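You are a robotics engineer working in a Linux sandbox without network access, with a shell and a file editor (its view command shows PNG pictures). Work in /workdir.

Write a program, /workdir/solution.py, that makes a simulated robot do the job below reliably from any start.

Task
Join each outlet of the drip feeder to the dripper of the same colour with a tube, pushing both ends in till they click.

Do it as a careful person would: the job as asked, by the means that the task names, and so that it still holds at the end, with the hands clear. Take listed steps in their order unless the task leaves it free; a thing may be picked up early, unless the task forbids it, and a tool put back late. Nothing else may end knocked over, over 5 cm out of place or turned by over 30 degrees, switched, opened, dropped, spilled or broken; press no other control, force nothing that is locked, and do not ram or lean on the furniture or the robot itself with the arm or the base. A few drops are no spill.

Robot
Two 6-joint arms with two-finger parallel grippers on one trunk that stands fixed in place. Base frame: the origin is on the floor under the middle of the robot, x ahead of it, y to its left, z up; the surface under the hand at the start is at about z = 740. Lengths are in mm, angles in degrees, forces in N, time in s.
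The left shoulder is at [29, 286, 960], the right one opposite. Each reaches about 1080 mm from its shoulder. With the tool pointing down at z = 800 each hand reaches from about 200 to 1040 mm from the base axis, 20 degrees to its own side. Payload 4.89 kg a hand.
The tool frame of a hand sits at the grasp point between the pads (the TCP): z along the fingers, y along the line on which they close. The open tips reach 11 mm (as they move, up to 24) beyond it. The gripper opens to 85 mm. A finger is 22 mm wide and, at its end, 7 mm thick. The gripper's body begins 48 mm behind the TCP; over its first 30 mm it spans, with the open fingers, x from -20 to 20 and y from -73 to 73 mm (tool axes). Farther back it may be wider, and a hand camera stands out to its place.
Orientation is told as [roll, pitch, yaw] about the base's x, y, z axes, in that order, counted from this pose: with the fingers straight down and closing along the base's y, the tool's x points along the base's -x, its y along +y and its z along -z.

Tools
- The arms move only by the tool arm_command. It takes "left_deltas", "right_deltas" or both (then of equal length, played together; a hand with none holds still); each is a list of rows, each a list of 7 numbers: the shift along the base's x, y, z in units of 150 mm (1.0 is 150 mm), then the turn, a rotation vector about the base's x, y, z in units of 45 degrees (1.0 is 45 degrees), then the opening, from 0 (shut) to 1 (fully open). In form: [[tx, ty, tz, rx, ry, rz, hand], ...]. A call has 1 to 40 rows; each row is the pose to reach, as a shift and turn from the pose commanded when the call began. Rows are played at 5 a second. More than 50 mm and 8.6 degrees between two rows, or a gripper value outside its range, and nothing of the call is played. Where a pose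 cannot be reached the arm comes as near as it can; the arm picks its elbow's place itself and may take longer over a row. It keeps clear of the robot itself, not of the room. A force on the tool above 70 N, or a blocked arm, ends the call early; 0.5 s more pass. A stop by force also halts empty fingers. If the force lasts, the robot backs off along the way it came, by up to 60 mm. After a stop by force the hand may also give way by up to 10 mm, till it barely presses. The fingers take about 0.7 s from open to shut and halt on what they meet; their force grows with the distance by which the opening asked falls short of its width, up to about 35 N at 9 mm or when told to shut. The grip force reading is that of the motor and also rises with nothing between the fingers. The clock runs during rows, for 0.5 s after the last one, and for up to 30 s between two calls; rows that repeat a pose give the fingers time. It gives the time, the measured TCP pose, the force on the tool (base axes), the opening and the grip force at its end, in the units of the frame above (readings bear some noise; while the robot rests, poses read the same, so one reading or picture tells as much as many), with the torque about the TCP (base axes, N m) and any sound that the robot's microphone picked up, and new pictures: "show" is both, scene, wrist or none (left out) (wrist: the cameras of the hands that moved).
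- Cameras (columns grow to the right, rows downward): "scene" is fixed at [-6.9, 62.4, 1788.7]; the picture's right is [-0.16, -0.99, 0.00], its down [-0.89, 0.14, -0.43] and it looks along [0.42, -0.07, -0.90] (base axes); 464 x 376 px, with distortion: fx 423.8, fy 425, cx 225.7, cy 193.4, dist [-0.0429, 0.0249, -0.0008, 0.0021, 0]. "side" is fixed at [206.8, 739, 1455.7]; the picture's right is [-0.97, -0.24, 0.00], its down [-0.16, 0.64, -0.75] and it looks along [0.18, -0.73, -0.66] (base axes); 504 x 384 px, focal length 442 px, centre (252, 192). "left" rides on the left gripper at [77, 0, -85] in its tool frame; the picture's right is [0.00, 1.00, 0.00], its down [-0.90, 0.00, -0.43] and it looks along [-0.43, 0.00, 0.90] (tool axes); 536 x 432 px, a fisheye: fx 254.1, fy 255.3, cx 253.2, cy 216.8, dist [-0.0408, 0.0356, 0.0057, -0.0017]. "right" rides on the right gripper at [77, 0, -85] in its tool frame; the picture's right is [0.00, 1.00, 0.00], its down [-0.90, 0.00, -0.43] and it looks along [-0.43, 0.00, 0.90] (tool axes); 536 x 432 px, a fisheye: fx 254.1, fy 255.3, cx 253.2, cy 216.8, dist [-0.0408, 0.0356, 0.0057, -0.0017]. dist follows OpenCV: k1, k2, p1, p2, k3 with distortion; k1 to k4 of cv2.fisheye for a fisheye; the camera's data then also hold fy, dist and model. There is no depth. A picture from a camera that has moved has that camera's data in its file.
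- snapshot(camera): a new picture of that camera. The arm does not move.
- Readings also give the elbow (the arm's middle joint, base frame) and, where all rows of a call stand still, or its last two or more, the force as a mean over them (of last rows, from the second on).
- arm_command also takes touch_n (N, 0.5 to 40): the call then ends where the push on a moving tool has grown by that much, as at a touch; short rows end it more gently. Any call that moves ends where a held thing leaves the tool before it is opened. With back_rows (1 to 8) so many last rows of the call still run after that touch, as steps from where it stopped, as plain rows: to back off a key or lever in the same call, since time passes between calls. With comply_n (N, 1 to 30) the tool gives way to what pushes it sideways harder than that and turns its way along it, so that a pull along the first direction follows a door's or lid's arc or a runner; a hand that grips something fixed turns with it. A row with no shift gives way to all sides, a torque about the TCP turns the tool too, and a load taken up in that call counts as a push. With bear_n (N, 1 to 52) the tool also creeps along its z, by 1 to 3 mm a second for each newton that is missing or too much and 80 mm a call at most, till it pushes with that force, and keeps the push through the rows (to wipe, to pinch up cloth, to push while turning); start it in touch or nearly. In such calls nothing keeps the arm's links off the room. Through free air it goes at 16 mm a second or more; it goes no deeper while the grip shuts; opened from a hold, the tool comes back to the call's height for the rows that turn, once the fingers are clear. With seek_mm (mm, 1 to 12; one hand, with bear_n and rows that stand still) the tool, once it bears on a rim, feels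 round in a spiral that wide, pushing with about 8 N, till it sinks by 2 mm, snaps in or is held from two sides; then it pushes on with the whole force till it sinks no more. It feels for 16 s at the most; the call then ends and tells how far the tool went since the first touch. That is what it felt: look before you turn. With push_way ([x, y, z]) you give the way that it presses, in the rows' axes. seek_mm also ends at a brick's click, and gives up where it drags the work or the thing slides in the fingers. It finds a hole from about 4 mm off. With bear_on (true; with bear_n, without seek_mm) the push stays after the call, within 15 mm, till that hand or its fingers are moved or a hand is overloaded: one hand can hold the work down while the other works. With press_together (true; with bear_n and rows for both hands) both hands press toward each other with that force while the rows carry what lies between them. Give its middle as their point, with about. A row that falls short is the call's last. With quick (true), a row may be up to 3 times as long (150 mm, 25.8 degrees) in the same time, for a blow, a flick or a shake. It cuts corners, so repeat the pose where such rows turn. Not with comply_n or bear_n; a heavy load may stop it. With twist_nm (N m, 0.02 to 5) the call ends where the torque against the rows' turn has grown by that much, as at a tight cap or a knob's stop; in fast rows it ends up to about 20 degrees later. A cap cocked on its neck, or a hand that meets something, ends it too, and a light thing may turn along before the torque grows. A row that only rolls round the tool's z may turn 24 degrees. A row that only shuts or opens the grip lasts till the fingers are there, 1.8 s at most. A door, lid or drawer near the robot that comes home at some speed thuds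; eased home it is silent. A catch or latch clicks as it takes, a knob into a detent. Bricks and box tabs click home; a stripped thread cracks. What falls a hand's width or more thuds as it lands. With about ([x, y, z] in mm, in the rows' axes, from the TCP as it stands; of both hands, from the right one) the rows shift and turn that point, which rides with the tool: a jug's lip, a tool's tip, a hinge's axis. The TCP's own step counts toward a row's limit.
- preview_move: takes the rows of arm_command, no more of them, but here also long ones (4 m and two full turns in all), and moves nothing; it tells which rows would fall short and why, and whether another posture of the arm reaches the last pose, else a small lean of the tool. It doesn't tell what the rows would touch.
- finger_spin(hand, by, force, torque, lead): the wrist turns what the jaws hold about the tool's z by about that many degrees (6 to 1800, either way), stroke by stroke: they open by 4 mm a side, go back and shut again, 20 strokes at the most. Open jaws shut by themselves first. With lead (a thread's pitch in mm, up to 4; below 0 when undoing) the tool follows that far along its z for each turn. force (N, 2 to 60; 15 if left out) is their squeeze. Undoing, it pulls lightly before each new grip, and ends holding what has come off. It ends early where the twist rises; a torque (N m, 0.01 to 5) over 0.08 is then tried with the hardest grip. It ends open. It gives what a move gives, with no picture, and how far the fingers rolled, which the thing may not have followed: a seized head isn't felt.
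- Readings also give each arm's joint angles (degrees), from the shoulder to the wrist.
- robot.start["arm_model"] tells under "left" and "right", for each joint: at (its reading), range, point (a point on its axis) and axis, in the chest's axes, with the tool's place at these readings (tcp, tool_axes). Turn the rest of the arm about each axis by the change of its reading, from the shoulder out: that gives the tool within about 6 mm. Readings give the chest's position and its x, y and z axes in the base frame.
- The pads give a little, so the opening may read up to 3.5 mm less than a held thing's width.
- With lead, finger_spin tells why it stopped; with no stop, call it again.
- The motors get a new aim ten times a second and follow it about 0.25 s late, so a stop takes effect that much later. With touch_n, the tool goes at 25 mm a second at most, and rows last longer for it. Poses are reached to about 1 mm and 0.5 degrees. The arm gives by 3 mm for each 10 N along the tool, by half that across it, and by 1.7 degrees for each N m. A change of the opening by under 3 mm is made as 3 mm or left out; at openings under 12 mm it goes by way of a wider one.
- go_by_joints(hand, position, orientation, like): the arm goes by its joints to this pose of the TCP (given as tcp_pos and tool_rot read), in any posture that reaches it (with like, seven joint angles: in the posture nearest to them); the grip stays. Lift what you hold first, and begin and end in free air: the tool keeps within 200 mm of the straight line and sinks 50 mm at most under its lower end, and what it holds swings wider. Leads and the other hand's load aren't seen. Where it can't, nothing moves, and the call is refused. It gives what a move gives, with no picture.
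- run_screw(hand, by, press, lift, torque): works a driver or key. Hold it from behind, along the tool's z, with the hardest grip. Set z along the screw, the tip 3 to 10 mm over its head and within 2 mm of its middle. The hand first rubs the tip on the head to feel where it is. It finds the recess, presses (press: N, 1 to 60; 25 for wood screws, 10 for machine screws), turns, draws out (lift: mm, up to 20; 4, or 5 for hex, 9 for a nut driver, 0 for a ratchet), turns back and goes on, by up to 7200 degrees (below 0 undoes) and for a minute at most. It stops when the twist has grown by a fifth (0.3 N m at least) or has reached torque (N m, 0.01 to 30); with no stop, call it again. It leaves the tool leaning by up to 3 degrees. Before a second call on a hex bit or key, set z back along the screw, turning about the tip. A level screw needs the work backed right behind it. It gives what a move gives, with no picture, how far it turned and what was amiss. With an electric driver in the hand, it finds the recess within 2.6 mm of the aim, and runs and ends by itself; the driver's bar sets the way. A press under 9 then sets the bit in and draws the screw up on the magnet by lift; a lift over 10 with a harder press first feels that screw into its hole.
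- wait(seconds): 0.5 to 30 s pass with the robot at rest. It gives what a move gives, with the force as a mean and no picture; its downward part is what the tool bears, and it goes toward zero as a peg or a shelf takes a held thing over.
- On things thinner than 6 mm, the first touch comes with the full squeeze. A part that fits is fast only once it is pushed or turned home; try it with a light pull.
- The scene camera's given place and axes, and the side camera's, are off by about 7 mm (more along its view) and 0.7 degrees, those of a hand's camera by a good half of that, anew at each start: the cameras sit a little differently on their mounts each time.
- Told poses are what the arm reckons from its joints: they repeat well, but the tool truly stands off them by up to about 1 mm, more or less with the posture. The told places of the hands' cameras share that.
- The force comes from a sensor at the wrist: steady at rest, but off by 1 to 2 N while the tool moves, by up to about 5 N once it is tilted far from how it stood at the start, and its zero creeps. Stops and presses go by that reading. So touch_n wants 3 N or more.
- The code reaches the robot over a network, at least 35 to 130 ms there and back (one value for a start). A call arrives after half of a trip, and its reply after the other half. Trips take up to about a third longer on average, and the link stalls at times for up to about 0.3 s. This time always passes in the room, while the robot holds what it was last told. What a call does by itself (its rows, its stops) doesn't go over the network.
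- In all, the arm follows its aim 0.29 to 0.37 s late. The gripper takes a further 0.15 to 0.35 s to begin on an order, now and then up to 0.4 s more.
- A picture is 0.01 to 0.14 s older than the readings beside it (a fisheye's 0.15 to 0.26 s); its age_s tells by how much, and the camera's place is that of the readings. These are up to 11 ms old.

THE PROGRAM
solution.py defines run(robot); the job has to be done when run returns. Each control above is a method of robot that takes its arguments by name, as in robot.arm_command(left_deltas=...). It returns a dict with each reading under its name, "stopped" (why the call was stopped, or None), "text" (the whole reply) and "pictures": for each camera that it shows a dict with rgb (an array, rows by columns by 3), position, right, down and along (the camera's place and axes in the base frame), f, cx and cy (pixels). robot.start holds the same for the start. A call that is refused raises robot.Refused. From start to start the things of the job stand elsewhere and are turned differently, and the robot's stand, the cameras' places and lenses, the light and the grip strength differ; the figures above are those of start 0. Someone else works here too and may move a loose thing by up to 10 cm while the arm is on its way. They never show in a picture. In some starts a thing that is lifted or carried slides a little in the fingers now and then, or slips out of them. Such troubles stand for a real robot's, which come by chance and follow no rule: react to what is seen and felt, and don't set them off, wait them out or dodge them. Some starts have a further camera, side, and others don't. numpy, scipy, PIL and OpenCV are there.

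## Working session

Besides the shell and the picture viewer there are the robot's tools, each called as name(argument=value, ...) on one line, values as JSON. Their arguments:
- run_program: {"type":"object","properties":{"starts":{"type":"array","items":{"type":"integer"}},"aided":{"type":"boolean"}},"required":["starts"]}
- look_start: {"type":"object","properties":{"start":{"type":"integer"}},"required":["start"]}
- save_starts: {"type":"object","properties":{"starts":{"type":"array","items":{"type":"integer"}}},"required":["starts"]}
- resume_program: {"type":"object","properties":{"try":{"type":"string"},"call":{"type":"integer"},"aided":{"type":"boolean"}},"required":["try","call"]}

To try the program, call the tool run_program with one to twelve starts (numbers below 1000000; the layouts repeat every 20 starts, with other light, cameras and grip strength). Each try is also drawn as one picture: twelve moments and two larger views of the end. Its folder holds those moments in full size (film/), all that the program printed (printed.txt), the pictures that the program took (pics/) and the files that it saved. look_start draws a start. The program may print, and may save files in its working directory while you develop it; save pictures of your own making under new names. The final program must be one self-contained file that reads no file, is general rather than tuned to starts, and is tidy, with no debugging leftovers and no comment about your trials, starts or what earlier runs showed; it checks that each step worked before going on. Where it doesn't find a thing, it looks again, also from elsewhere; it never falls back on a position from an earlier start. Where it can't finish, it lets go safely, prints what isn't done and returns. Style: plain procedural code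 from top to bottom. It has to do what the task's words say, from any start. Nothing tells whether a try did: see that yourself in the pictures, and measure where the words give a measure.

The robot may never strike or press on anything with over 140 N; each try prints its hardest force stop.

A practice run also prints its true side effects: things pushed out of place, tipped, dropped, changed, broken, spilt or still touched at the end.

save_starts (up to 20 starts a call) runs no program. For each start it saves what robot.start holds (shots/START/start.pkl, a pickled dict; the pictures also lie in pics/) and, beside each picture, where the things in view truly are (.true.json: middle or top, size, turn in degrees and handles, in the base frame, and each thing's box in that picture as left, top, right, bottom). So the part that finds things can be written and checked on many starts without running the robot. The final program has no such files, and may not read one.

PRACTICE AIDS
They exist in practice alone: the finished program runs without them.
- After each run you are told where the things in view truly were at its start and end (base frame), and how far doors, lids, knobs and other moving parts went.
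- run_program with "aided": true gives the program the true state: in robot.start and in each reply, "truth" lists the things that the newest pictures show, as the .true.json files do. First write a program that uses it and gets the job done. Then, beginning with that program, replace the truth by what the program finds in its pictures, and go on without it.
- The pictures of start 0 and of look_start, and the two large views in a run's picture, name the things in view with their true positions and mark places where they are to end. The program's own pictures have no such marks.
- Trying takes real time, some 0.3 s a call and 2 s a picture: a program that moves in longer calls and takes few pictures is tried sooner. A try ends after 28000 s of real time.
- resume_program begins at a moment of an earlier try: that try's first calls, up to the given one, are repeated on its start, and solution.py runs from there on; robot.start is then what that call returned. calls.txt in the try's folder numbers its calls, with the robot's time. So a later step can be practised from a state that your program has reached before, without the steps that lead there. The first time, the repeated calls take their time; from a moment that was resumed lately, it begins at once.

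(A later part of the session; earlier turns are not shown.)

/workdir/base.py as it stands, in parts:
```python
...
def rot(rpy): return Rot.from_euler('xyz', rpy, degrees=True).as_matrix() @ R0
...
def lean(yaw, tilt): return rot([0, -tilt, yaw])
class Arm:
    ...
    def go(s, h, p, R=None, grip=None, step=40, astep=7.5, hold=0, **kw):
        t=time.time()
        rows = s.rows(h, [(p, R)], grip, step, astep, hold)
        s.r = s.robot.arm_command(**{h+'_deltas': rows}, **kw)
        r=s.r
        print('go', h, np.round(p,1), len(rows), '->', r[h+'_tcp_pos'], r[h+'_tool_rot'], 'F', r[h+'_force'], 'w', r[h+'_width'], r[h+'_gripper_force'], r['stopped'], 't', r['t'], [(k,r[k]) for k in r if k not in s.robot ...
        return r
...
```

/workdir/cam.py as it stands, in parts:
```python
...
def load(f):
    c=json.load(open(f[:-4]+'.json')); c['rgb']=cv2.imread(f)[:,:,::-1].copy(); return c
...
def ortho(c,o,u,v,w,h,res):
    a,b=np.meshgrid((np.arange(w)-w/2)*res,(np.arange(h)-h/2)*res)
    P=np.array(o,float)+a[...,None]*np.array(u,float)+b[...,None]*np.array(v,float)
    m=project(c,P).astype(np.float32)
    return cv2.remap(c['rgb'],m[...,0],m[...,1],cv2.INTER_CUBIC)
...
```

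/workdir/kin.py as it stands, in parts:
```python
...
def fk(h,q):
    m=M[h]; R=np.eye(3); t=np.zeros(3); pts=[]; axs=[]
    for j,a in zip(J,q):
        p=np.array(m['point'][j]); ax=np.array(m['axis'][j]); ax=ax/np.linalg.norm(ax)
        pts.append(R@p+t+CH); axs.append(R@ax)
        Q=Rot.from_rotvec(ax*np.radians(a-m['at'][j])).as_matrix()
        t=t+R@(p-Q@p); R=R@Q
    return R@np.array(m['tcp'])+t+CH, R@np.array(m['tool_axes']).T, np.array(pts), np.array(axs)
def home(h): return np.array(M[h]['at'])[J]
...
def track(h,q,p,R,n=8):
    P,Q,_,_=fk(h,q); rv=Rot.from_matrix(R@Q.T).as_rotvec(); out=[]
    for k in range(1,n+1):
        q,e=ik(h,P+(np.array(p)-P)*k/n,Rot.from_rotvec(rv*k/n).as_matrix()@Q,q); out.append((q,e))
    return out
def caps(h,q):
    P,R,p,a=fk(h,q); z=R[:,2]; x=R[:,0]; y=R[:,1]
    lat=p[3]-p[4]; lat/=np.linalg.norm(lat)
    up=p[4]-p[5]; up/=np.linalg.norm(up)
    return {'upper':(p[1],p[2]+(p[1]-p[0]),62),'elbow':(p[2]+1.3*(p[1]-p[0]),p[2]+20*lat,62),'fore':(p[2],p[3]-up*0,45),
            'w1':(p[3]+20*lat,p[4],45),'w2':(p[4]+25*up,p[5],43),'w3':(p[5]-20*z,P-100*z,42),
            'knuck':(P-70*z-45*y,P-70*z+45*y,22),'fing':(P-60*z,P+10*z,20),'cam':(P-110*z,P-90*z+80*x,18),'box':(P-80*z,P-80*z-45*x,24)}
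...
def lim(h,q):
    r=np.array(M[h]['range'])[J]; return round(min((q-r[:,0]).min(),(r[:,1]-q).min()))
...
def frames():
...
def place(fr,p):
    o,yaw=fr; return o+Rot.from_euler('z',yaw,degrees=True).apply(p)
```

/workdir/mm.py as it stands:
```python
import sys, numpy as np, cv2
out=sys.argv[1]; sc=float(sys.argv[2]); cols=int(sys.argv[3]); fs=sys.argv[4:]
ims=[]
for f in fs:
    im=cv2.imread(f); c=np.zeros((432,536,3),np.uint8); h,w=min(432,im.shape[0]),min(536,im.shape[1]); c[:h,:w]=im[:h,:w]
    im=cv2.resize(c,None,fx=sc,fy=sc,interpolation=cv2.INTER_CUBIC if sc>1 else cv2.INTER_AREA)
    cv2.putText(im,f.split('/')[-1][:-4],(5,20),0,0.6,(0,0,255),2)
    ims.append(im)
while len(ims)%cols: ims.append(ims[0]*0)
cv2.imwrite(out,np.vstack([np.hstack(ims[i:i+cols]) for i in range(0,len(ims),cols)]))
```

View /workdir/v/c.png

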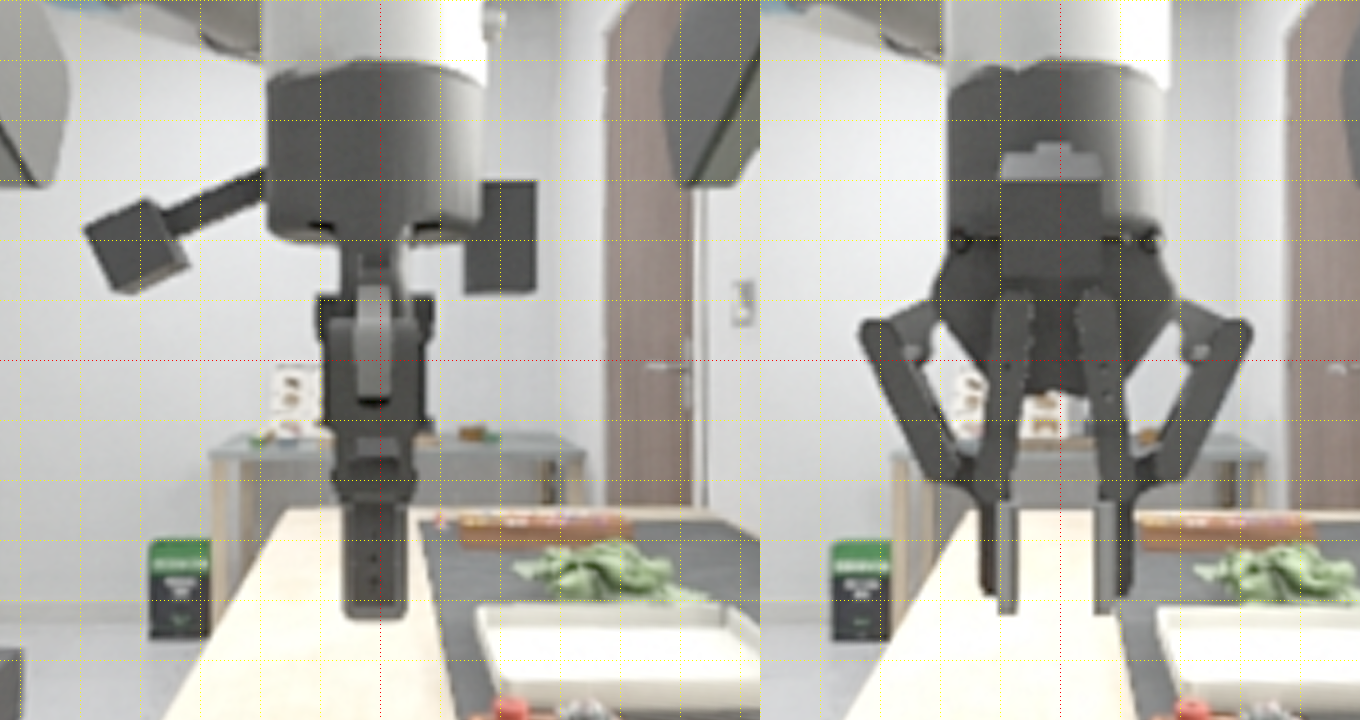

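run_program(starts=[0,7], aided=true)

```text
start 0: the program ran to its end; ended at 61 s after 37 calls; force stops 0; side effects: none; picture: runs/006_start0/film.png
truly, at the start (base frame, mm): drip tube middle [371.0, 228.0, 752.0]; tube end middle [346.0, 352.0, 755.0], turned 42.0 degrees; tube end middle [390.0, 353.0, 755.0], turned 33.0 degrees; drip tube middle [377.0, -57.0, 752.0]; tube end middle [352.0, 67.0, 755.0], turned 42.0 degrees; tube end middle [396.0, 68.0, 755.0], turned 33.0 degrees; drip tube middle [384.0, -342.0, 752.0]; tube end middle [359.0, -218.0, 755.0], turned 42.0 degrees; tube end middle [403.0, -217.0, 755.0], turned 33.0 degrees; drip tube middle [459.0, 230.0, 752.0]; tube end middle [434.0, 354.0, 755.0], turned 42.0 degrees; tube end middle [478.0, 355.0, 755.0], turned 33.0 degrees; drip tube middle [465.0, -55.0, 752.0]; tube end middle [440.0, 69.0, 755.0], turned 42.0 degrees; tube end middle [484.0, 70.0, 755.0], turned 33.0 degrees; drip tube middle [472.0, -340.0, 752.0]
truly, at the end (base frame, mm): drip tube middle [350.0, 227.0, 752.0]; tube end middle [346.0, 352.0, 756.0], turned -142.0 degrees; tube end middle [388.0, 349.0, 756.0], turned 3.0 degrees; drip tube middle [358.0, -57.0, 752.0]; tube end middle [353.0, 68.0, 755.0], turned 166.0 degrees; tube end middle [394.0, 65.0, 756.0], turned 3.0 degrees; drip tube middle [384.0, -342.0, 752.0]; tube end middle [359.0, -218.0, 755.0], turned 42.0 degrees; tube end middle [403.0, -217.0, 755.0], turned 33.0 degrees; drip tube middle [444.0, 225.0, 752.0]; tube end middle [433.0, 353.0, 756.0], turned -95.0 degrees; tube end middle [475.0, 345.0, 756.0], turned 171.0 degrees; drip tube middle [465.0, -55.0, 752.0]; tube end middle [440.0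, 69.0, 755.0], turned 42.0 degrees; tube end middle [484.0, 70.0, 755.0], turned 33.0 degrees; drip tube middle [472.0, -340.0, 752.0]
67. 900.] 8 -> [351.8, 66.7, 899.9] [0.2, -25.2, 91.3] F [-1.3, -0.2, 0.7] w 25.7 0.0 None t 43.3 [('the right forearm leant on something, up to 6 N', ''), ('stops so far', 1)] real 2.7
go left [352.3  54.4 836.4] 2 -> [352.5, 54.6, 837.2] [0.1, -24.9, 91.4] F [-1.4, -0.1, 2.0] w 25.7 0.1 None t 44.5 [('the right forearm leant on something, up to 6 N', ''), ('stops so far', 1)] real 1.3
go left [352.3  54.4 776.4] 2 -> [352.0, 54.2, 776.7] [0.0, -24.8, 90.9] F [-2.0, -1.3, 0.8] w 25.7 0.2 None t 45.7 [('the right forearm leant on something, up to 7 N', ''), ('stops so far', 1)] real 2.4
go left [352.3  54.4 776.4] 1 -> [352.8, 54.7, 776.2] [-0.1, -25.2, 91.4] F [-2.1, -0.4, 1.5] w 12.9 34.9 None t 47.3 [('the right forearm leant on something, up to 6 N', ''), ('stops so far', 1)] real 5.3
   RES trial -190 91 (-70, 20, 70) 50 105
go left [352.3  54.4 801.4] 2 -> [351.5, 54.5, 800.6] [-0.1, -25.2, 91.4] F [-1.6, -0.9, 0.0] w 12.9 34.6 None t 48.5 [('the right forearm leant on something, up to 7 N', ''), ('stops so far', 1)] real 2.9
go left [282.3  74.4 846.4] 7 -> [283.2, 74.5, 846.5] [0.0, 25.1, 105.9] F [2.6, 0.5, -1.0] w 12.9 34.6 None t 50.7 [('the right forearm leant on something, up to 11 N', ''), ('stops so far', 1)] real 8.6
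   RES 50.7 [5 4 2] yaw 71 tilt 82
   RES 50.7 [44  0  0] yaw 92 tilt 90
   RES 50.7 [88  1  0] yaw 92 tilt 90
go left [282.3  74.4 846.4] 13 -> [281.8, 73.7, 846.3] [-0.4, 25.3, 106.2] F [3.3, 1.3, -1.2] w 12.9 35.2 None t 54.1 [('the right forearm leant on something, up to 6 N', ''), ('stops so far', 1)] real 8.7
   RES 54.1 [5 4 1] yaw 71 tilt 84
   RES 54.1 [44  0  0] yaw 92 tilt 90
   RES 54.1 [88  1  0] yaw 92 tilt 90
go left [352.3  54.4 801.4] 7 -> [352.5, 55.0, 801.7] [0.4, -25.1, 91.2] F [-2.6, -0.2, 1.4] w 12.9 35.1 None t 56.4 [('the right forearm leant on something, up to 6 N', ''), ('stops so far', 1)] real 4.5
go left [352.3  54.4 778.4] 1 -> [352.4, 54.3, 778.5] [-0.2, -24.9, 91.4] F [-1.2, 0.0, 1.4] w 12.9 34.5 None t 57.4 [('the right forearm leant on something, up to 6 N', ''), ('stops so far', 1)] real 3.2
go left [352.3  54.4 778.4] 1 -> [352.3, 54.5, 778.4] [-0.2, -24.9, 91.4] F [-1.1, -0.1, 1.3] w 25.7 0.1 None t 59.1 [('the right forearm leant on something, up to 5 N', ''), ('stops so far', 1)] real 3.0
go left [352.3  54.4 906.4] 4 -> [351.6, 54.4, 906.6] [0.1, -25.3, 90.9] F [-1.6, -0.7, 0.0] w 25.7 0.0 None t 60.6 [('the right forearm leant on something, up to 8 N', ''), ('stops so far', 1)] real 2.2

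start 7: the program ran to its end; ended at 63 s after 37 calls; force stops 0; side effects: none; picture: runs/006_start7/film.png
truly, at the start (base frame, mm): drip tube middle [397.0, 214.0, 752.0]; tube end middle [379.0, 339.0, 755.0], turned 39.0 degrees; tube end middle [423.0, 338.0, 755.0], turned 30.0 degrees; drip tube middle [388.0, -71.0, 752.0]; tube end middle [370.0, 55.0, 755.0], turned 39.0 degrees; tube end middle [414.0, 53.0, 755.0], turned 30.0 degrees; drip tube middle [378.0, -356.0, 752.0]; tube end middle [360.0, -230.0, 755.0], turned 39.0 degrees; tube end middle [404.0, -232.0, 755.0], turned 30.0 degrees; drip tube middle [485.0, 211.0, 752.0]; tube end middle [467.0, 337.0, 755.0], turned 39.0 degrees; tube end middle [511.0, 335.0, 755.0], turned 30.0 degrees; drip tube middle [476.0, -74.0, 752.0]; tube end middle [458.0, 52.0, 755.0], turned 39.0 degrees; tube end middle [502.0, 50.0, 755.0], turned 30.0 degrees; drip tube middle [466.0, -359.0, 752.0]
truly, at the end (base frame, mm): drip tube middle [394.0, 215.0, 753.0]; tube end middle [379.0, 340.0, 756.0], turned -66.0 degrees; tube end middle [426.0, 339.0, 756.0], turned 54.0 degrees; drip tube middle [382.0, -75.0, 753.0]; tube end middle [370.0, 54.0, 756.0], turned -83.0 degrees; tube end middle [419.0, 43.0, 756.0], turned 174.0 degrees; drip tube middle [378.0, -356.0, 752.0]; tube end middle [360.0, -230.0, 755.0], turned 39.0 degrees; tube end middle [404.0, -232.0, 755.0], turned 30.0 degrees; drip tube middle [477.0, 208.0, 752.0]; tube end middle [467.0, 336.0, 756.0], turned -89.0 degrees; tube end middle [510.0, 327.0, 756.0], turned 174.0 degrees; drip tube middle [476.0, -74.0, 752.0]; tube end middle [458.0, 52.0, 755.0], turned 39.0 degrees; tube end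 middle [502.0, 50.0, 755.0], turned 30.0 degrees; drip tube middle [466.0, -359.0, 752.0]
8 -> [466.7, 324.9, 801.8] [0.1, -24.7, 88.2] F [-0.1, -0.5, 1.0] w 12.8 36.4 None t 39.0 [('stops so far', 1)] real 5.2
go left [466.6 324.4 778.4] 1 -> [465.7, 324.3, 778.8] [0.1, -25.2, 88.2] F [0.8, -0.3, 0.7] w 12.8 36.8 None t 39.8 [('stops so far', 1)] real 2.5
go left [466.6 324.4 778.4] 1 -> [466.7, 324.2, 777.9] [0.1, -25.2, 88.2] F [0.3, 0.3, 0.8] w 25.6 0.0 None t 41.3 [('stops so far', 1)] real 3.3
go left [466.6 324.4 906.4] 4 -> [466.6, 324.6, 906.4] [-0.2, -24.6, 88.2] F [0.4, -0.4, 0.8] w 25.6 0.1 None t 42.9 [('stops so far', 1)] real 1.8
near [370.  55. 755.] [369.  35. 755.]
go left [370.  55. 900.] 8 -> [370.2, 54.5, 900.3] [0.0, -25.3, 88.0] F [0.6, 0.0, 0.4] w 25.6 0.1 None t 45.3 [('stops so far', 1)] real 3.4
go left [369.6  42.4 836.4] 2 -> [369.7, 43.0, 835.6] [-0.1, -25.1, 88.1] F [1.0, 0.2, 0.9] w 25.6 0.1 None t 46.4 [('stops so far', 1)] real 1.2
go left [369.6  42.4 776.4] 2 -> [369.2, 42.4, 777.1] [0.1, -24.7, 88.1] F [0.6, -0.2, 0.8] w 25.6 0.0 None t 47.4 [('stops so far', 1)] real 1.2
go left [369.6  42.4 776.4] 1 -> [370.3, 42.5, 777.0] [0.1, -25.2, 88.6] F [0.2, -0.1, 1.1] w 12.8 37.1 None t 48.9 [('stops so far', 1)] real 4.4
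   RES trial -190 91 (-60, -60, 130) 80 120
go left [369.6  42.4 801.4] 2 -> [368.9, 42.1, 801.0] [-0.1, -25.0, 88.1] F [1.2, -0.3, -0.1] w 12.8 37.0 None t 49.9 [('stops so far', 1)] real 3.0
go left [309.6 -17.6 906.4] 12 -> [309.3, -17.2, 906.2] [0.0, 55.2, 118.1] F [1.0, 0.4, -1.2] w 12.8 36.2 None t 53.0 [('stops so far', 1)] real 9.3
   RES 53.0 [  6 -16   4] yaw 98 tilt 69
   RES 53.0 [44  1  0] yaw 89 tilt 90
   RES 53.0 [88  0  0] yaw 89 tilt 90
go left [309.6 -17.6 906.4] 13 -> [310.1, -18.4, 906.2] [-0.1, 55.1, 118.0] F [1.4, 0.4, -2.1] w 12.8 36.5 None t 56.3 [('stops so far', 1)] real 10.0
   RES 56.3 [  6 -26   3] yaw 98 tilt 69
   RES 56.3 [44  1  0] yaw 89 tilt 90
   RES 56.3 [88  0  0] yaw 89 tilt 90
go left [369.6  42.4 801.4] 12 -> [369.8, 42.1, 802.2] [-0.2, -25.2, 88.1] F [0.4, -0.3, 1.2] w 12.8 37.5 None t 59.4 [('stops so far', 1)] real 9.3
go left [369.6  42.4 778.4] 1 -> [369.6, 43.2, 778.1] [-0.2, -25.1, 88.2] F [0.8, -0.3, 0.8] w 12.8 36.9 None t 60.3 [('stops so far', 1)] real 3.1
go left [369.6  42.4 778.4] 1 -> [369.6, 41.9, 778.0] [0.4, -25.1, 88.4] F [0.5, -0.4, 0.6] w 25.6 0.1 None t 61.7 [('stops so far', 1)] real 2.6
go left [369.6  42.4 906.4] 4 -> [369.9, 42.6, 907.2] [-0.3, -24.9, 88.2] F [1.0, 0.1, -0.2] w 25.6 0.1 None t 63.2 [('stops so far', 1)] real 2.3
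```

```bash
cd /workdir; for d in runs/006*; do grep -E 'RES' $d/printed.txt | cut -c1-260; done; python3 mm.py v/m.png 0.8 3 $(ls runs/006*/pics/*side.png | grep -v 000_ )
```

```text
   RES trial -190 376 (-50, 0, 100) 60 90
   RES 13.5 [5 2 3] yaw 77 tilt 75
   RES 13.5 [44  1  0] yaw 89 tilt 90
   RES 13.5 [88  1  0] yaw 89 tilt 90
   RES 14.5 [5 2 3] yaw 77 tilt 75
   RES 14.5 [44  1  0] yaw 89 tilt 90
   RES 14.5 [88  1  0] yaw 89 tilt 90
   RES trial -102 376 (-50, -30, 120) 70 100
   RES 30.5 [-90  -4   1] yaw 77 tilt 90
   RES 30.5 [ 3 -6  4] yaw 89 tilt 66
   RES 33.9 [-90  -4   1] yaw 77 tilt 90
   RES 33.9 [ 3 -6  4] yaw 89 tilt 66
   RES trial -190 91 (-70, 20, 70) 50 105
   RES 50.7 [5 4 2] yaw 71 tilt 82
   RES 50.7 [44  0  0] yaw 92 tilt 90
   RES 50.7 [88  1  0] yaw 92 tilt 90
   RES 54.1 [5 4 1] yaw 71 tilt 84
   RES 54.1 [44  0  0] yaw 92 tilt 90
   RES 54.1 [88  1  0] yaw 92 tilt 90
   RES trial -190 376 (0, 0, 150) 90 90
   RES 14.9 [11  1 10] yaw 117 tilt 42
   RES 14.9 [44  1  0] yaw 92 tilt 90
   RES 14.9 [88  0  0] yaw 92 tilt 90
   RES 18.2 [11  0 10] yaw 118 tilt 43
   RES 18.2 [44  1  0] yaw 92 tilt 90
   RES 18.2 [88  0  0] yaw 92 tilt 90
   RES trial -102 376 (-30, -40, 70) 60 90
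   RES 33.4 [-85   2   1] yaw 89 tilt 90
   RES 33.4 [  4 -12   1] yaw 86 tilt 90
   RES 36.6 [-85   2   1] yaw 89 tilt 90
   RES 36.6 [  4 -13   1] yaw 89 tilt 90
   RES trial -190 91 (-60, -60, 130) 80 120
   RES 53.0 [  6 -16   4] yaw 98 tilt 69
   RES 53.0 [44  1  0] yaw 89 tilt 90
   RES 53.0 [88  0  0] yaw 89 tilt 90
   RES 56.3 [  6 -26   3] yaw 98 tilt 69
   RES 56.3 [44  1  0] yaw 89 tilt 90
   RES 56.3 [88  0  0] yaw 89 tilt 90
```

```bash
cd /workdir; for d in runs/006*; do grep -m2 -E '^go' $d/printed.txt | cut -c1-460; done; cat > t6.py <<'E'
from cam import *
from kin import frames,place
F=frames(); out=[]
for i in (0,2,6,10,13,16):
    o,yaw=F[i]; a=np.radians(yaw); U=np.array([np.cos(a),np.sin(a),0]); V=np.array([-np.sin(a),np.cos(a),0])
    c=np.array([o[0],o[1],740.])+100*U
    L=ortho(load(f'shots/{i}/pics/000_left.png'),c,-V,-U,900,560,2); R=ortho(load(f'shots/{i}/pics/000_right.png'),c,-V,-U,900,560,2)
    im=np.hstack([L[:,:450],R[:,450:]]).copy()
    for k in range(0,900,50): im[::5,k]=(255,0,0) if k==450 else (255,255,0)
    for k in range(30,560,50): im[k,::5]=(255,0,0) if k==330 else (255,255,0)
    out.append(im)
cv2.imwrite('v/c.png',np.vstack([np.hstack(out[k:k+2]) for k in (0,2,4)])[:,:,::-1])
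E
python3 t6.py
```

```text
go right [ 503.6 -471.2  999. ] 13 -> [536.1, -407.3, 1042.1] [4.2, -9.5, 43.0] F [1.1, 0.3, -0.9] w 85.0 0.1 stopped in row 9 (right hand): the arm was blocked (forearm on something outside); the commanded pose is now the measured one t 2.3 [('the right forearm leant on something, up to 20 N', ''), ('stops so far', 1), ('stopped in row 9 (right hand)', 'the arm was blocked (forearm on something outside); the commanded pose is now the measured one')] real 
go left [346. 352. 900.] 13 -> [346.0, 351.9, 900.5] [-0.3, -24.8, 91.4] F [-2.0, -0.8, 0.6] w 25.4 0.1 None t 5.7 [('the right forearm leant on something, up to 11 N', ''), ('stops so far', 1)] real 3.8
go right [ 492.9 -491.2  999. ] 13 -> [512.1, -443.1, 1028.0] [3.1, -15.7, 68.1] F [0.2, 0.3, 1.6] w 85.2 0.1 stopped in row 12 (right hand): the arm was blocked (forearm on something outside); the commanded pose is now the measured one t 3.8 [('the right forearm leant on something, up to 20 N', ''), ('stops so far', 1), ('stopped in row 12 (right hand)', 'the arm was blocked (forearm on something outside); the commanded pose is now the measured one')] rea
go left [379. 339. 900.] 13 -> [378.8, 338.8, 900.1] [0.0, -25.1, 88.1] F [0.1, -0.6, 0.9] w 26.0 0.0 None t 7.0 [('stops so far', 1)] real 3.8
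```

View /workdir/v/c.png

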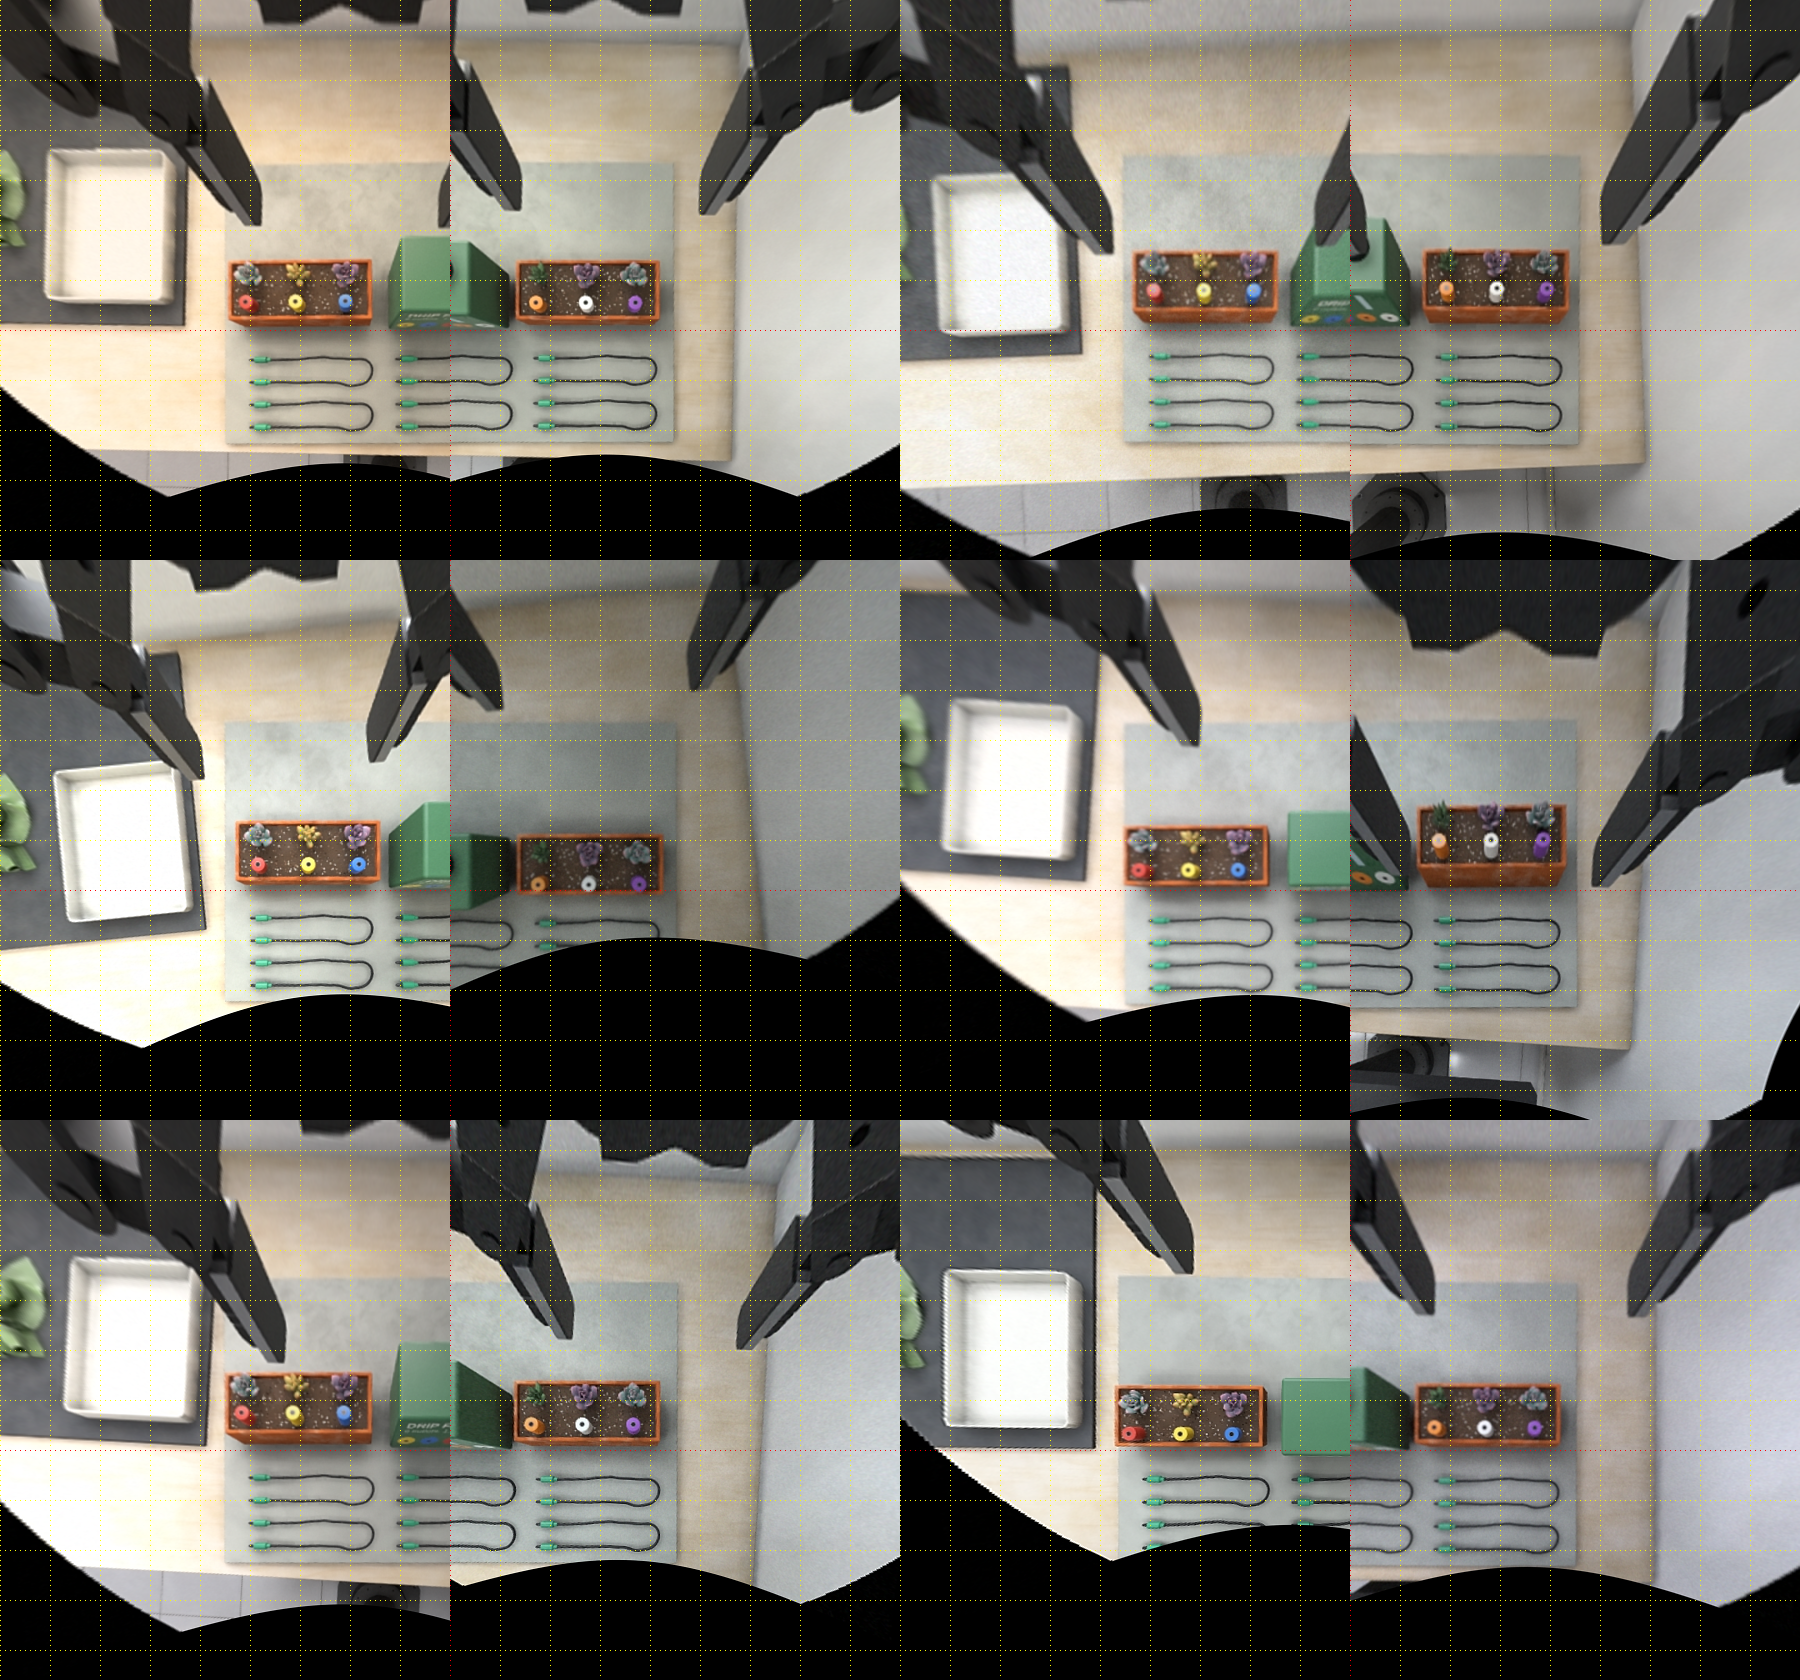

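```bash
cd /workdir; cat > t7.py <<'E'
from cam import *
from kin import *
F=frames(); out=[]
for i in range(20):
    o,yaw=F[i]; a=np.radians(yaw); U=np.array([np.cos(a),np.sin(a),0]); V=np.array([-np.sin(a),np.cos(a),0])
    c=np.array([o[0],o[1],740.])+150*U-580*V
    im=ortho(load(f'shots/{i}/pics/000_right.png'),c,-V,-U,160,560,2).copy()
    im=np.clip((im-im.mean(2,keepdims=True))*3+im.mean(2,keepdims=True)*.8,0,255).astype(np.uint8)
    for k in (55,80,105): im[::5,k]=(255,0,0) if k==80 else (0,0,255)
    for k in range(5,560,50): im[k,::5]=(255,0,0) if k==355 else (0,0,255)
    out.append(im)
cv2.imwrite('v/c.png',np.vstack([np.hstack(out[k:k+10]) for k in (0,10)])[:,:,::-1])
for i,p,r in((0,[536.1,-407.3,1042.1],[4.2,-9.5,43.0]),(7,[512.1,-443.1,1028.0],[3.1,-15.7,68.1])):
    q=track('right',home('right'),p,rot(r))[-1][0]; P,R,pts,_=fk('right',q)
    print(Rot.from_euler('z',-F[i][1],degrees=True).apply(pts-F[i][0]).round(0)[2:5])
E
python3 t7.py
cat > t8.py <<'E'
from kin import *
F=frames()
def tip_in_tool(t):
    a=np.radians(t); d=np.array([-np.cos(a),0,np.sin(a)]); up=np.array([-np.sin(a),0,-np.cos(a)])
    return np.array([11,0,24])+5.5*up+d*(22*np.cos(a)+13.5)
def room(h,q,fr):
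    Ri=Rot.from_euler('z',-fr[1],degrees=True); wall=back=low=feed=999
    for k,(a,b,r) in caps(h,q).items():
        P=Ri.apply(a+(b-a)*np.linspace(0,1,8)[:,None]-fr[0])
        if k not in('upper','elbow'): wall=min(wall,P[:,1].min()-r+555)
        back=min(back,520-P[:,0].max()-r)
        if k in('fore','w1','w2','w3'): low=min(low,P[:,2].min()-r)
        feed=min(feed,np.linalg.norm(np.maximum(np.abs(P-[50,0,60])-[50,125,60],0),axis=1).min()-r)
    return wall,back,low,feed
for h,y,azs in(('right',-367,(0,15,30,45,60,75,90,110,130)),('right',-287,(-15,0,15,30,45,60,90)),('right',-207,(-30,-15,0,15,30)),('left',-367,(90,120,135,150)),('left',-207,(135,150,170))):
  for az in azs:
    worst=[]
    for i in (0,2,3,6,10,13,16,19):
        fr=F[i]; q=home(h); t=35
        R=lean(fr[1]+az,t-90); p=place(fr,[31,y,70])-R@tip_in_tool(t)
        a0=az if az<=110 else az-180
        o=track(h,q,p+[0,0,100],lean(fr[1]+az,0),8); o+=track(h,o[-1][0],p+[0,0,60],R,6); o+=track(h,o[-1][0],p,R,1)
        q=o[-1][0]; worst.append((-max(e for _,e in o[-2:]),min(lim(h,a) for a,_ in o[-2:]),min(abs(q[4]),180-abs(q[4])),q[2],*room(h,q,fr)))
    w=np.array(worst).min(0); print(h,y,az,'err %.3f lim %d sing %d elbow %d wall %d back %d low %d feed %d'%tuple(w))
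E
python3 t8.py
```

```text
[[-525. -369.  634.]
 [-174. -508.  530.]
 [-127. -390.  530.]]
[[-524. -365.  633.]
 [-189. -535.  521.]
 [-132. -422.  521.]]
right -367 0 err -0.000 lim 34 sing 72 elbow 41 wall -2 back 278 low 121 feed 176
right -367 15 err -0.000 lim 39 sing 63 elbow 45 wall 49 back 282 low 121 feed 158
right -367 30 err -0.000 lim 45 sing 55 elbow 53 wall 71 back 293 low 121 feed 144
right -367 45 err -0.000 lim 37 sing 47 elbow 64 wall 90 back 320 low 121 feed 118
right -367 60 err -0.000 lim 30 sing 40 elbow 76 wall 102 back 359 low 121 feed 93
right -367 75 err -0.000 lim 26 sing 35 elbow 89 wall 109 back 403 low 121 feed 79
right -367 90 err -0.000 lim 25 sing 35 elbow 101 wall 109 back 421 low 121 feed 63
right -367 110 err -0.000 lim 22 sing 35 elbow 114 wall 108 back 451 low 121 feed 75
right -367 130 err -0.000 lim 13 sing 38 elbow 123 wall 113 back 476 low 121 feed 114
right -287 -15 err -0.000 lim 37 sing 77 elbow 44 wall 18 back 284 low 121 feed 120
right -287 0 err -0.000 lim 34 sing 76 elbow 41 wall 59 back 268 low 121 feed 98
right -287 15 err -0.000 lim 37 sing 68 elbow 43 wall 84 back 263 low 121 feed 79
right -287 30 err -0.000 lim 44 sing 59 elbow 49 wall 107 back 274 low 121 feed 66
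right -287 45 err -0.000 lim 42 sing 51 elbow 59 wall 127 back 299 low 121 feed 54
right -287 60 err -0.000 lim 34 sing 44 elbow 70 wall 140 back 337 low 121 feed 37
right -287 90 err -0.000 lim 25 sing 35 elbow 96 wall 147 back 422 low 121 feed 26
right -207 -30 err -0.000 lim 47 sing 63 elbow 52 wall 43 back 308 low 121 feed 66
right -207 -15 err -0.000 lim 37 sing 71 elbow 43 wall 69 back 273 low 121 feed 44
right -207 0 err -0.000 lim 31 sing 80 elbow 38 wall 95 back 252 low 121 feed 24
right -207 15 err -0.000 lim 31 sing 73 elbow 38 wall 122 back 246 low 121 feed 10
right -207 30 err -0.000 lim 36 sing 65 elbow 42 wall 146 back 256 low 121 feed 4
left -367 90 err -0.157 lim -71 sing 46 elbow -69 wall 180 back 370 low -85 feed -45
left -367 120 err -0.067 lim -81 sing 73 elbow -78 wall 178 back 458 low -117 feed -7
left -367 135 err -0.098 lim -72 sing 75 elbow -69 wall 176 back 477 low -91 feed 4
left -367 150 err -0.160 lim -65 sing 61 elbow -62 wall 165 back 479 low -68 feed 29
left -207 135 err -0.000 lim -75 sing 79 elbow -72 wall 336 back 477 low -99 feed 4
left -207 150 err -0.000 lim -76 sing 65 elbow -73 wall 325 back 479 low -103 feed 8
left -207 170 err -0.000 lim -66 sing 48 elbow -63 wall 295 back 481 low -69 feed 30
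```

View /workdir/v/c.png

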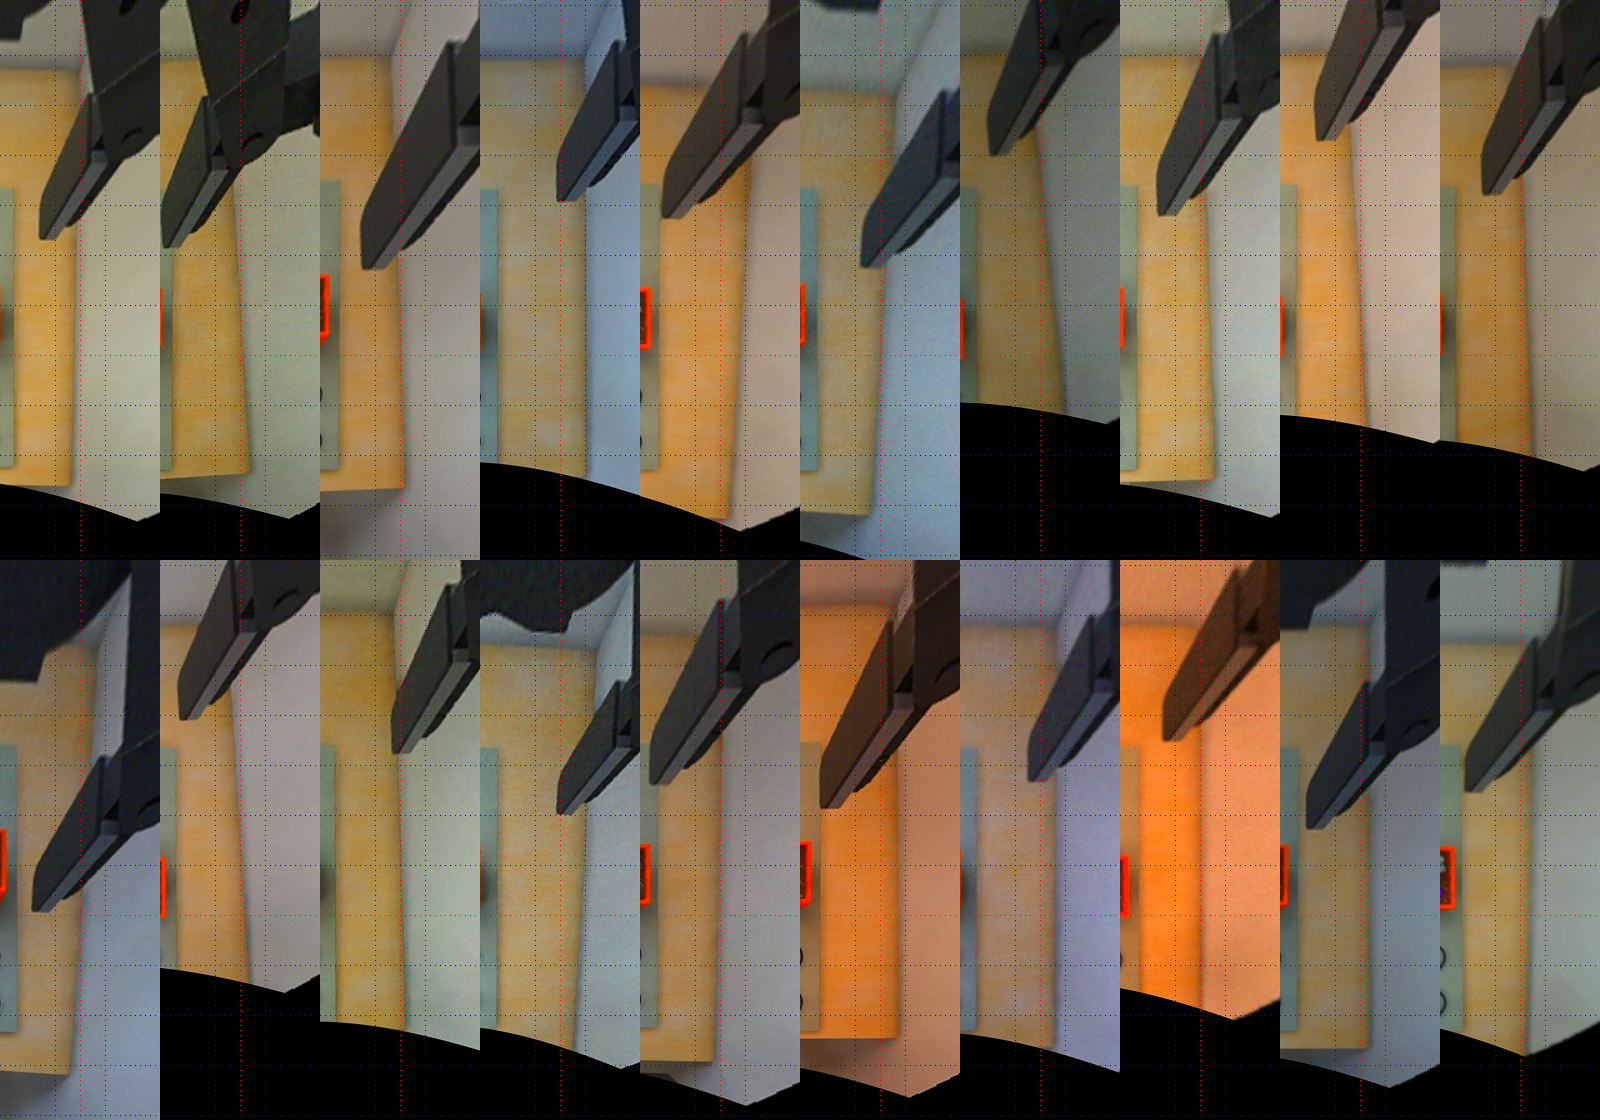

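```bash
cd /workdir; sed -n 17,22p runs/005_start0/calls.txt; cat > main.py <<'E'
import builtins
def run(robot):
    a = Arm(robot); a.grip={'left':0,'right':0}
    global print
    print=lambda *k:None
    R=lean(60,-60); tip,d=tip_in_tool(30); hole=np.array([570.3,187,829.5]); pl=hole-R@tip
    ex=np.array([.5,.866,0]); ey=np.array([-.866,.5,0])
    for u,v in ((0,0),(0,1.5),(0,-1.5),(0,3),(0,-3),(1.5,0),(-1.5,0),(3,0),(-3,0),(0,4.5)):
        q=pl+u*ex+v*ey
        a.go('left',q+[0,0,4],R)
        f0=np.array(a.r['left_force'])
        r=a.go('left',q+[0,0,-8],R,step=2)
        e=np.array(r['left_tcp_pos'])-pl; f=np.array(r['left_force'])-f0
        builtins.print((u,v),'pos %.1f %.1f %.1f'%(e@ex,e@ey,e[2]),'F %.1f %.1f %.1f'%(f@ex,f@ey,f[2]),r.get('heard'),r['stopped'],r['left_width'])
        a.go('left',q+[0,0,4],R)
    robot.snapshot(camera='left')
E
cat base.py main.py > solution.py
```

```text
17 27.9 s arm_command
18 28.0 s snapshot
19 29.2 s arm_command
20 30.2 s arm_command
21 31.2 s arm_command
22 32.1 s arm_command
```

resume_program(try="runs/005_start0", call=19)

```text
start 0: the program ran to its end; ended at 69 s after 31 calls; force stops 0; side effects: dr tube1 a is still touched; dr tube4 a is still touched; picture: runs/007_start0/film.png
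truly, at the start (base frame, mm): drip tube middle [371.0, 228.0, 752.0]; tube end middle [346.0, 352.0, 755.0], turned 42.0 degrees; tube end middle [390.0, 353.0, 755.0], turned 33.0 degrees; drip tube middle [377.0, -57.0, 752.0]; tube end middle [352.0, 67.0, 755.0], turned 42.0 degrees; tube end middle [396.0, 68.0, 755.0], turned 33.0 degrees; drip tube middle [384.0, -342.0, 752.0]; tube end middle [359.0, -218.0, 755.0], turned 42.0 degrees; tube end middle [403.0, -217.0, 755.0], turned 33.0 degrees; drip tube middle [459.0, 230.0, 752.0]; tube end middle [434.0, 354.0, 755.0], turned 42.0 degrees; tube end middle [478.0, 355.0, 755.0], turned 33.0 degrees; drip tube middle [465.0, -55.0, 752.0]; tube end middle [440.0, 69.0, 755.0], turned 42.0 degrees; tube end middle [484.0, 70.0, 755.0], turned 33.0 degrees; drip tube middle [472.0, -340.0, 752.0]
truly, at the end (base frame, mm): drip tube middle [371.0, 228.0, 752.0]; tube end middle [346.0, 352.0, 755.0], turned 42.0 degrees; tube end middle [390.0, 353.0, 755.0], turned 33.0 degrees; drip tube middle [454.0, 169.0, 839.0]; tube end middle [567.0, 189.0, 851.0], turned -117.0 degrees; tube end middle [456.0, 27.0, 758.0], turned 47.0 degrees; drip tube middle [384.0, -342.0, 752.0]; tube end middle [359.0, -218.0, 755.0], turned 42.0 degrees; tube end middle [403.0, -217.0, 755.0], turned 33.0 degrees; drip tube middle [459.0, 230.0, 752.0]; tube end middle [434.0, 354.0, 755.0], turned 42.0 degrees; tube end middle [478.0, 355.0, 755.0], turned 33.0 degrees; drip tube middle [368.0, -58.0, 776.0]; tube end middle [444.0, 11.0, 839.0], turned 97.0 degrees; tube end middle [478.0, 19.0, 755.0], turned 135.0 degrees; drip tube middle [472.0, -340.0, 752.0]
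(0, 0) pos 0.1 0.2 -6.0 F -3.0 -0.4 9.7 None None 12.9
(0, 1.5) pos 0.6 0.5 -5.2 F -0.1 -2.2 8.9 None None 12.9
(0, -1.5) pos 0.5 -0.7 -5.4 F 1.8 4.4 7.5 None None 13.3
(0, 3) pos 1.3 3.1 -1.0 F 0.5 2.9 26.7 None None 12.9
(0, -3) pos 1.7 -2.6 -1.4 F 0.5 1.3 21.2 None None 12.9
(1.5, 0) pos 1.1 -0.2 -6.0 F -1.4 -1.3 6.5 None None 12.9
(-1.5, 0) pos -0.4 0.2 -6.0 F 1.9 -1.5 6.3 None None 12.9
(3, 0) pos 4.0 -0.3 -1.1 F -0.6 1.4 23.4 None None 12.9
(-3, 0) pos -2.1 -0.1 -6.6 F -0.8 0.9 5.3 None None 12.9
(0, 4.5) pos 0.5 4.0 -1.3 F -0.5 -0.4 24.1 None None 12.9
```

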